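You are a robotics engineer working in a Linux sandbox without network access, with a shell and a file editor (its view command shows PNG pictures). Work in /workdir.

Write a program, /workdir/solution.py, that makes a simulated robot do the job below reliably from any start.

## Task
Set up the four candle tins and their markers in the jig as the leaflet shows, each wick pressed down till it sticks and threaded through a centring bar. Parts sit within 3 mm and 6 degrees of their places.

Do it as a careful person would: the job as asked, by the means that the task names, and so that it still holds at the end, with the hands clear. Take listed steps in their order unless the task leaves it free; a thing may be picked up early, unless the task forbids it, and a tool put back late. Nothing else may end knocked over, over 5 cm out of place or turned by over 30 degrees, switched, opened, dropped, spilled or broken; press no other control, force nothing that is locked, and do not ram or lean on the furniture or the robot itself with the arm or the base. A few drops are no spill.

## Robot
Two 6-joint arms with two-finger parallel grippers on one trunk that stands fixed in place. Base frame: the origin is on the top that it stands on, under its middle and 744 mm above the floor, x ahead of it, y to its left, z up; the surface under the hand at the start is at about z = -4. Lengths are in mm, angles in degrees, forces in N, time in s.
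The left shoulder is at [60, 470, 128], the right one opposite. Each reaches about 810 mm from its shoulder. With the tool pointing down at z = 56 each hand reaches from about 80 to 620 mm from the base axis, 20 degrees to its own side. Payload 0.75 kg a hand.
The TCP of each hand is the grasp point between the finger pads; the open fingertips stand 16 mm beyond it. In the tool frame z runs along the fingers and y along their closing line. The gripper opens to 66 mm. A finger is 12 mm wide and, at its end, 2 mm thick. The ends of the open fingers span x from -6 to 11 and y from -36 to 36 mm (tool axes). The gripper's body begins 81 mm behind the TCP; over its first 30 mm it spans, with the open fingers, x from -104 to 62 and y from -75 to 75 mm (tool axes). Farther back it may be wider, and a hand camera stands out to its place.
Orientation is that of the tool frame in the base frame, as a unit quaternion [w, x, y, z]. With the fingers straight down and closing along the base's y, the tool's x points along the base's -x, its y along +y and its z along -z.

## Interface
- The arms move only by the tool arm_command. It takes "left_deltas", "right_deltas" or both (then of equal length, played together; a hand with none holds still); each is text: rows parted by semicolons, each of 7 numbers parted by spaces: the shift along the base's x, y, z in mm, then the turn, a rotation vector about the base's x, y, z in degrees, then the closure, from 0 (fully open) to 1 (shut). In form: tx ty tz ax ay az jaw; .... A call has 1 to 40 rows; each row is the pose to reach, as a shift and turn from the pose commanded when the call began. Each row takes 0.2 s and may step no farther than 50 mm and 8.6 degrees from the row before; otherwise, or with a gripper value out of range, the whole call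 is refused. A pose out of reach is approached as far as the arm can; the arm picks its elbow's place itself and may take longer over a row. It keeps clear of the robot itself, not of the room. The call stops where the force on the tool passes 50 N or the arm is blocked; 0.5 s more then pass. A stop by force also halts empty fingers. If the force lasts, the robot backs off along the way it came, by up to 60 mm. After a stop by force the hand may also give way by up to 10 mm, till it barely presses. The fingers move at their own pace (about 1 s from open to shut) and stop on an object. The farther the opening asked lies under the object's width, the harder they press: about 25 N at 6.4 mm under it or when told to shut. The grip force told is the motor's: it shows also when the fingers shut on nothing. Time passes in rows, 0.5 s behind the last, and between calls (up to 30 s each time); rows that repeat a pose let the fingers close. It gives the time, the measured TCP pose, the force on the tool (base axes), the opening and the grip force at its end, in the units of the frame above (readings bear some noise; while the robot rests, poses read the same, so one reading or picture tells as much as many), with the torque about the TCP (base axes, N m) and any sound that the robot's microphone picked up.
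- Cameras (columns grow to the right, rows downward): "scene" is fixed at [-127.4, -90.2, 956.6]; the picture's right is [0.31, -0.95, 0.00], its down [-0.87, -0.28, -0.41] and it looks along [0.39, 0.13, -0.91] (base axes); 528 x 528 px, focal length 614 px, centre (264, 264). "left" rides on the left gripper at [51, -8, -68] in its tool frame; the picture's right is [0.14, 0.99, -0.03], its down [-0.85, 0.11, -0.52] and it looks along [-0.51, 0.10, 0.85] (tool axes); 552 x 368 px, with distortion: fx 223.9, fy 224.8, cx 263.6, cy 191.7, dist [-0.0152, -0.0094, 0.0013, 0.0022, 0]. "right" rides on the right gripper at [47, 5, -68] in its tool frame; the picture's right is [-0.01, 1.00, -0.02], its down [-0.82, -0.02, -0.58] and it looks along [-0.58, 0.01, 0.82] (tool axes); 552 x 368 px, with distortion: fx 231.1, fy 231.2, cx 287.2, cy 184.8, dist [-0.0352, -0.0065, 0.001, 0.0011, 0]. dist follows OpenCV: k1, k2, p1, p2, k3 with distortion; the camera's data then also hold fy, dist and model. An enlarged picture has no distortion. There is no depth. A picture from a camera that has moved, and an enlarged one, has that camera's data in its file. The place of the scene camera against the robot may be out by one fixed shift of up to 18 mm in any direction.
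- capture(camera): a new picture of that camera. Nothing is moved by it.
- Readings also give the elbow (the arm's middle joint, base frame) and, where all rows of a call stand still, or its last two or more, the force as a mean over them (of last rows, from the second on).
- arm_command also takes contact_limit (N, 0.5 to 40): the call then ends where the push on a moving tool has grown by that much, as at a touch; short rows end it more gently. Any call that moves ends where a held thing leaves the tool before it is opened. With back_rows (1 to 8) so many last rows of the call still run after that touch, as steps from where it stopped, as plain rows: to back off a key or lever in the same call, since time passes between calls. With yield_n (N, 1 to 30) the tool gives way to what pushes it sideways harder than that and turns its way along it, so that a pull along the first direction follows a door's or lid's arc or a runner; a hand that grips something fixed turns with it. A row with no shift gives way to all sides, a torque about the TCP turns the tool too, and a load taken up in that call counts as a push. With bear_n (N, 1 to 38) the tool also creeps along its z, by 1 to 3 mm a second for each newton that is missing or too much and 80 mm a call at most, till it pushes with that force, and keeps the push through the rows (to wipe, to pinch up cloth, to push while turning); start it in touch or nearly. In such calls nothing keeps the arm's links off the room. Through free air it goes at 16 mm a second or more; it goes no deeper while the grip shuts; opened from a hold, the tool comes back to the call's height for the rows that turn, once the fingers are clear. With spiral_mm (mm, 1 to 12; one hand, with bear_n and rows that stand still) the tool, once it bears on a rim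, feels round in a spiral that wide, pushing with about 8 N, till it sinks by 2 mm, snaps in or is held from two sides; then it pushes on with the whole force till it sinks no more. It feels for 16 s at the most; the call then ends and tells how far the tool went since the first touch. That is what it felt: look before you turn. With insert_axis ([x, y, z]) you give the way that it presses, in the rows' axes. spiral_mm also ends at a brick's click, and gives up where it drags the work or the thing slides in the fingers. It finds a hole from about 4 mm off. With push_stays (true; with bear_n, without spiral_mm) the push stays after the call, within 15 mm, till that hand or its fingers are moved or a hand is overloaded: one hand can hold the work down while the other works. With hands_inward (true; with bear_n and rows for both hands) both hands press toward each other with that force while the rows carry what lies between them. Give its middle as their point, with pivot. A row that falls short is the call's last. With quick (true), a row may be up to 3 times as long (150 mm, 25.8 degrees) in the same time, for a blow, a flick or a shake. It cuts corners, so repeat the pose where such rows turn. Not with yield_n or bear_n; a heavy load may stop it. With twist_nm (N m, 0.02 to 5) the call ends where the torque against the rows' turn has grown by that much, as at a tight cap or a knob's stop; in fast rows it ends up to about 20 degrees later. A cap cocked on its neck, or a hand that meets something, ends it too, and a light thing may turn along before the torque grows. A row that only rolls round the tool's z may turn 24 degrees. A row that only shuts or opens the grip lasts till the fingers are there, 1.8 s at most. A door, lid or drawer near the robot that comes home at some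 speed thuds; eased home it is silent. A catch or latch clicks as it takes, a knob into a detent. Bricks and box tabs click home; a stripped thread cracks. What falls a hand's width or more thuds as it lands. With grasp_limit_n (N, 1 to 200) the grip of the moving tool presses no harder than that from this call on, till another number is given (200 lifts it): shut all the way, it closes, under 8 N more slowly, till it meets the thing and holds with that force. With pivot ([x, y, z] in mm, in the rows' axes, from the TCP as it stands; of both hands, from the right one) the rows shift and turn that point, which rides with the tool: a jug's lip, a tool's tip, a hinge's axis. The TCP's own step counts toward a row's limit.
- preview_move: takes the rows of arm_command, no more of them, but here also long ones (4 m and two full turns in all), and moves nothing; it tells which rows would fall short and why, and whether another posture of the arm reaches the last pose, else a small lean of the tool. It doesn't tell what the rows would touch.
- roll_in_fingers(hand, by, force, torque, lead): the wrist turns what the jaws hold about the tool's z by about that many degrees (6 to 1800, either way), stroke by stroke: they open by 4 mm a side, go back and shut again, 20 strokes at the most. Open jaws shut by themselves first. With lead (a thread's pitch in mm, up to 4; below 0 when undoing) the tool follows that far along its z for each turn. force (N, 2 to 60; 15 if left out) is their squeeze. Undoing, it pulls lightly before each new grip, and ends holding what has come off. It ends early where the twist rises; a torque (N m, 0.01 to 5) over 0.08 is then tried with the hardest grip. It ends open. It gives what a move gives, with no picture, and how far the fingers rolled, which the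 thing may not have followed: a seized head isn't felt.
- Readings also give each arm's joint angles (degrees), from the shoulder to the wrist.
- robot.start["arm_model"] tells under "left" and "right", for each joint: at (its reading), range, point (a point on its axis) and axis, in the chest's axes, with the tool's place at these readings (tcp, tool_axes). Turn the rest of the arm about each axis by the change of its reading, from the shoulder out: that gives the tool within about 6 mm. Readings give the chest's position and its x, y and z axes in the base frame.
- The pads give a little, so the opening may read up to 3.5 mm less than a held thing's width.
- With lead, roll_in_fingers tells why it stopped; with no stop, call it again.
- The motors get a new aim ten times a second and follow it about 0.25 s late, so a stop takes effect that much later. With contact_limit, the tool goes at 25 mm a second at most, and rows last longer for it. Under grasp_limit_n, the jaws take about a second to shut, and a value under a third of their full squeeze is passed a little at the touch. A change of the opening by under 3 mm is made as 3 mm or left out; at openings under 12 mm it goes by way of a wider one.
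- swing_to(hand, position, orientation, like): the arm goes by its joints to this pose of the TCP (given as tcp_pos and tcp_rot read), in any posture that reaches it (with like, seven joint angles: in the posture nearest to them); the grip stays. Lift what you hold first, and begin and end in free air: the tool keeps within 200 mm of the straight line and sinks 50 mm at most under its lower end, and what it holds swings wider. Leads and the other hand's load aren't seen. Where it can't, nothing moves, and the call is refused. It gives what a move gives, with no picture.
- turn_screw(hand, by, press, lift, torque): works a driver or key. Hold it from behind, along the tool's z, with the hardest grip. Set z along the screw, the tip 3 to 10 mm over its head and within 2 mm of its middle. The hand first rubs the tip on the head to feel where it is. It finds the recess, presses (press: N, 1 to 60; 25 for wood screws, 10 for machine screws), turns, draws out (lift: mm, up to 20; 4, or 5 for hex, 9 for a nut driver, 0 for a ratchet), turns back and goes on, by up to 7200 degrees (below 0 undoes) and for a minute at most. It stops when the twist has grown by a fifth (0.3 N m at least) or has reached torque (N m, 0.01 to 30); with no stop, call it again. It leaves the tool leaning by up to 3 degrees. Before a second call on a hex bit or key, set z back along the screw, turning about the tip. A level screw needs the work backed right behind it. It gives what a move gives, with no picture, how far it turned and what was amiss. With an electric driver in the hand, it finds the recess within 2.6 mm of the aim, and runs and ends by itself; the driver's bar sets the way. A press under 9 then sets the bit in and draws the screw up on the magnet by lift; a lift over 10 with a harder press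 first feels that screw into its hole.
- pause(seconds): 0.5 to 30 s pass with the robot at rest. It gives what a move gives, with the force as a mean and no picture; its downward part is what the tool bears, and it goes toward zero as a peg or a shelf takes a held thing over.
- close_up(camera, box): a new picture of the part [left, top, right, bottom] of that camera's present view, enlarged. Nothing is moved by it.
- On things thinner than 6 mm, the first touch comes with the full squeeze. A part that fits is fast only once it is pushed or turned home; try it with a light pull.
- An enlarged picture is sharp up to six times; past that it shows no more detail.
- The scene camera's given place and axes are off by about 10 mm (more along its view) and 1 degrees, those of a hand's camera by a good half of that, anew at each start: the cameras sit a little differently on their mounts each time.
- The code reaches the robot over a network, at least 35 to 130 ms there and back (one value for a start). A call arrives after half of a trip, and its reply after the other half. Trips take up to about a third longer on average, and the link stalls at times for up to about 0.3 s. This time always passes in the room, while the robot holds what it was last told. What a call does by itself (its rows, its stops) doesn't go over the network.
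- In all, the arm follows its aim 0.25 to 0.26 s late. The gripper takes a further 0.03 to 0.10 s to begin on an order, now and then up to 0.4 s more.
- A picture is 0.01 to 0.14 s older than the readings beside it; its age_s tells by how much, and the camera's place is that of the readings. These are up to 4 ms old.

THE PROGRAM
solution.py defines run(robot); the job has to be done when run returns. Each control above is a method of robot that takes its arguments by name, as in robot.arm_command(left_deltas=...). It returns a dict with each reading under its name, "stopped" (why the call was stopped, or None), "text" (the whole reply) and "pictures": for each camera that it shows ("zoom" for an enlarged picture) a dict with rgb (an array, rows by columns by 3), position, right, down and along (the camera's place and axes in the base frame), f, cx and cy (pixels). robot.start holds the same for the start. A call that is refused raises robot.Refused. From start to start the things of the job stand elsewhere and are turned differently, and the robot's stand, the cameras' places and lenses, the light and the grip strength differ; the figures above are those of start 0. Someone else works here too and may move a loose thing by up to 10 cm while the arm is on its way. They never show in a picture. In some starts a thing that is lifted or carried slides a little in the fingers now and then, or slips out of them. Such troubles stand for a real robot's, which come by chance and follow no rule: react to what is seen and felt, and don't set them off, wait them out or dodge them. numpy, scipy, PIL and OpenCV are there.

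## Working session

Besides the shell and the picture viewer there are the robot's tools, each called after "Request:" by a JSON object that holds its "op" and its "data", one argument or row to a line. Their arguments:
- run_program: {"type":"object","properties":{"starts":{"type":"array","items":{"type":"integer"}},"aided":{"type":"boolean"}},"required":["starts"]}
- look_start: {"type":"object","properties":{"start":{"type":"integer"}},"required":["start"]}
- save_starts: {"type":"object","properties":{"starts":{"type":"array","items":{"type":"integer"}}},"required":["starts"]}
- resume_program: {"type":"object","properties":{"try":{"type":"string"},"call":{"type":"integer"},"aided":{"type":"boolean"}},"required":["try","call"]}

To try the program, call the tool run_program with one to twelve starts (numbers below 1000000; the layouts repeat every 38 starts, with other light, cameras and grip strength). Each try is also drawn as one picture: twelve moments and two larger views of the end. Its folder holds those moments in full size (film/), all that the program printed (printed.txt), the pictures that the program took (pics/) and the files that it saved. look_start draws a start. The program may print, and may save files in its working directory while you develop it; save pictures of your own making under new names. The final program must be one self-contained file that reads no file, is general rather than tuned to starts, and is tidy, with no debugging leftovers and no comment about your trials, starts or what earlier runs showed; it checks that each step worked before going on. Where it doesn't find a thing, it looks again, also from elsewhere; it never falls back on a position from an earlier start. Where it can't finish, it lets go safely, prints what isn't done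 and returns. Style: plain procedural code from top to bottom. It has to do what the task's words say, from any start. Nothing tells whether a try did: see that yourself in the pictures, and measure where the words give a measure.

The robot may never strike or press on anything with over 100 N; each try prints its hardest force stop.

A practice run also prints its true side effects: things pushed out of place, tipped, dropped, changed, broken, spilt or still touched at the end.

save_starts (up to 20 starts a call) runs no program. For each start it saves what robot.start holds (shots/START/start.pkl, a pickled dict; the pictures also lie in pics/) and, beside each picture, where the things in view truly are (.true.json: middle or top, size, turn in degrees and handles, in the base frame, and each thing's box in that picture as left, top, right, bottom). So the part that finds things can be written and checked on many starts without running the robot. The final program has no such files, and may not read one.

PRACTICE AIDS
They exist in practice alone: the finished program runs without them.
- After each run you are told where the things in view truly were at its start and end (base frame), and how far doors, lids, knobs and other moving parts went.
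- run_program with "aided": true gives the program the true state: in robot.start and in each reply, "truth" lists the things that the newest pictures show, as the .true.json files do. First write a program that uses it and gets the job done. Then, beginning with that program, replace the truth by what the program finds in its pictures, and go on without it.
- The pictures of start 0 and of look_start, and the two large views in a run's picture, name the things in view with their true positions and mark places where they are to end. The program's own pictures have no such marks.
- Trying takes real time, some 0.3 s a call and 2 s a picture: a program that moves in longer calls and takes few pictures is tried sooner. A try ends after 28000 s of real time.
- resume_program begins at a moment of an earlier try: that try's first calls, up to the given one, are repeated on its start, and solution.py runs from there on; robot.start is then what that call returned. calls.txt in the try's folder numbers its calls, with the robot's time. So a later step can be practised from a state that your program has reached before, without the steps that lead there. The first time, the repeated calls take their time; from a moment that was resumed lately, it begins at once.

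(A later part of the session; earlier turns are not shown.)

View /tmp/a.png

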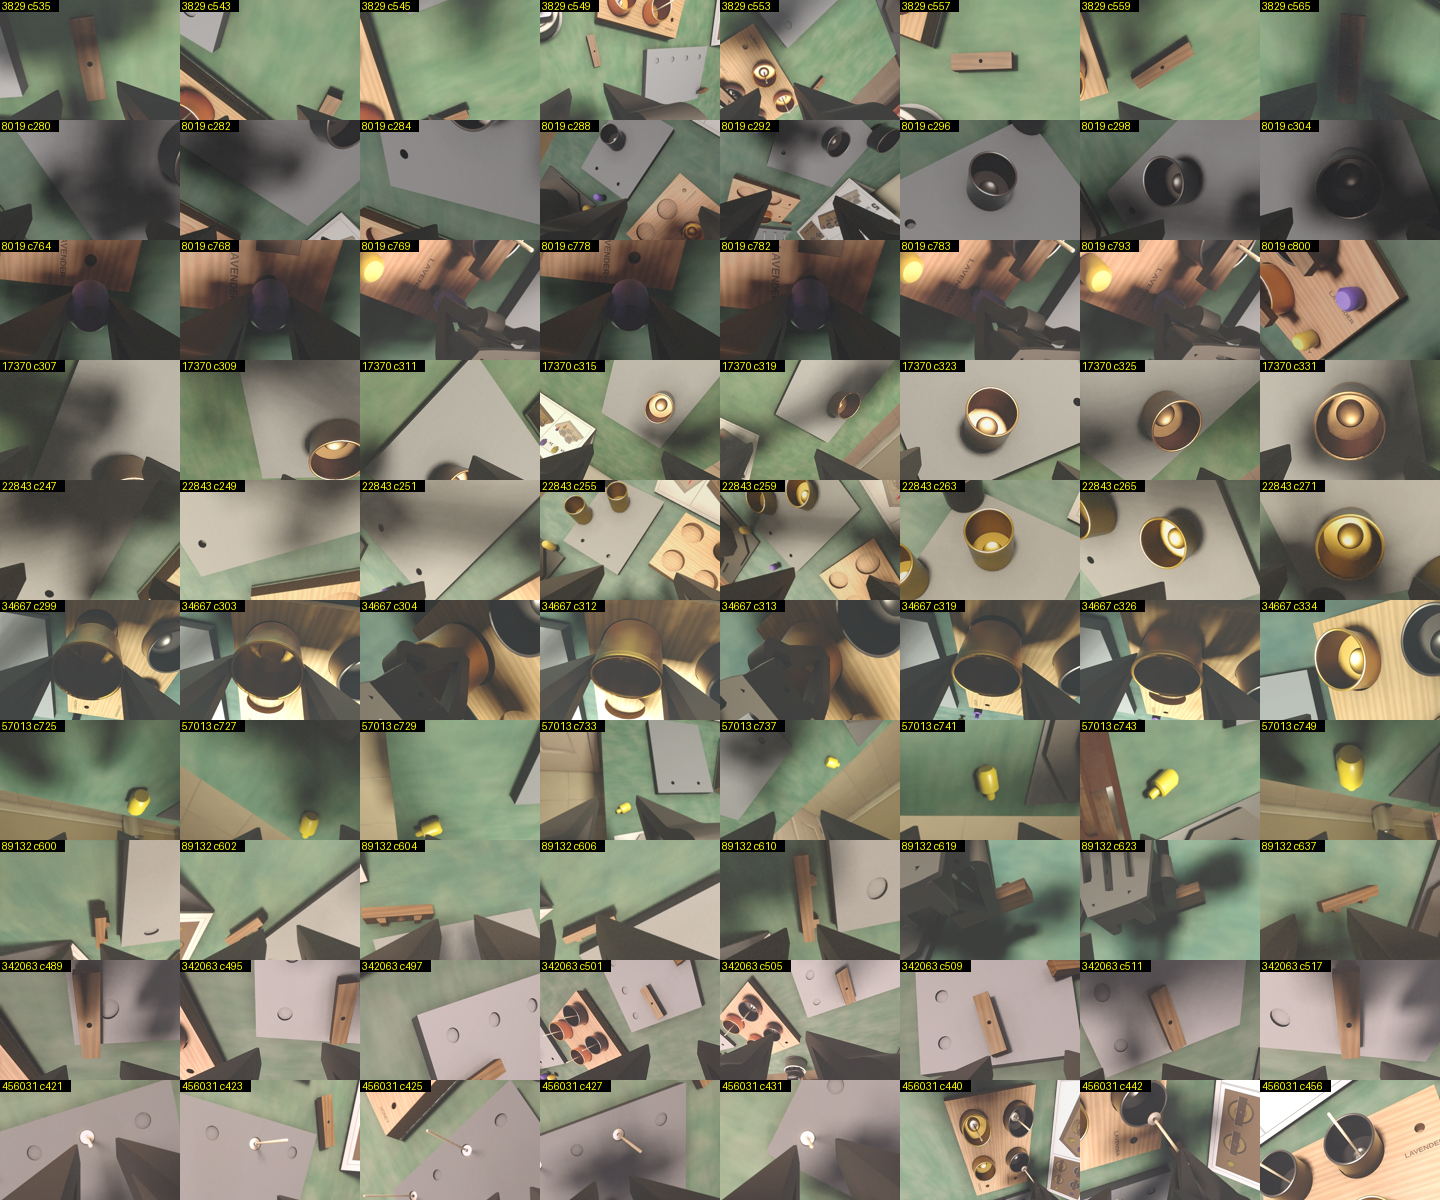

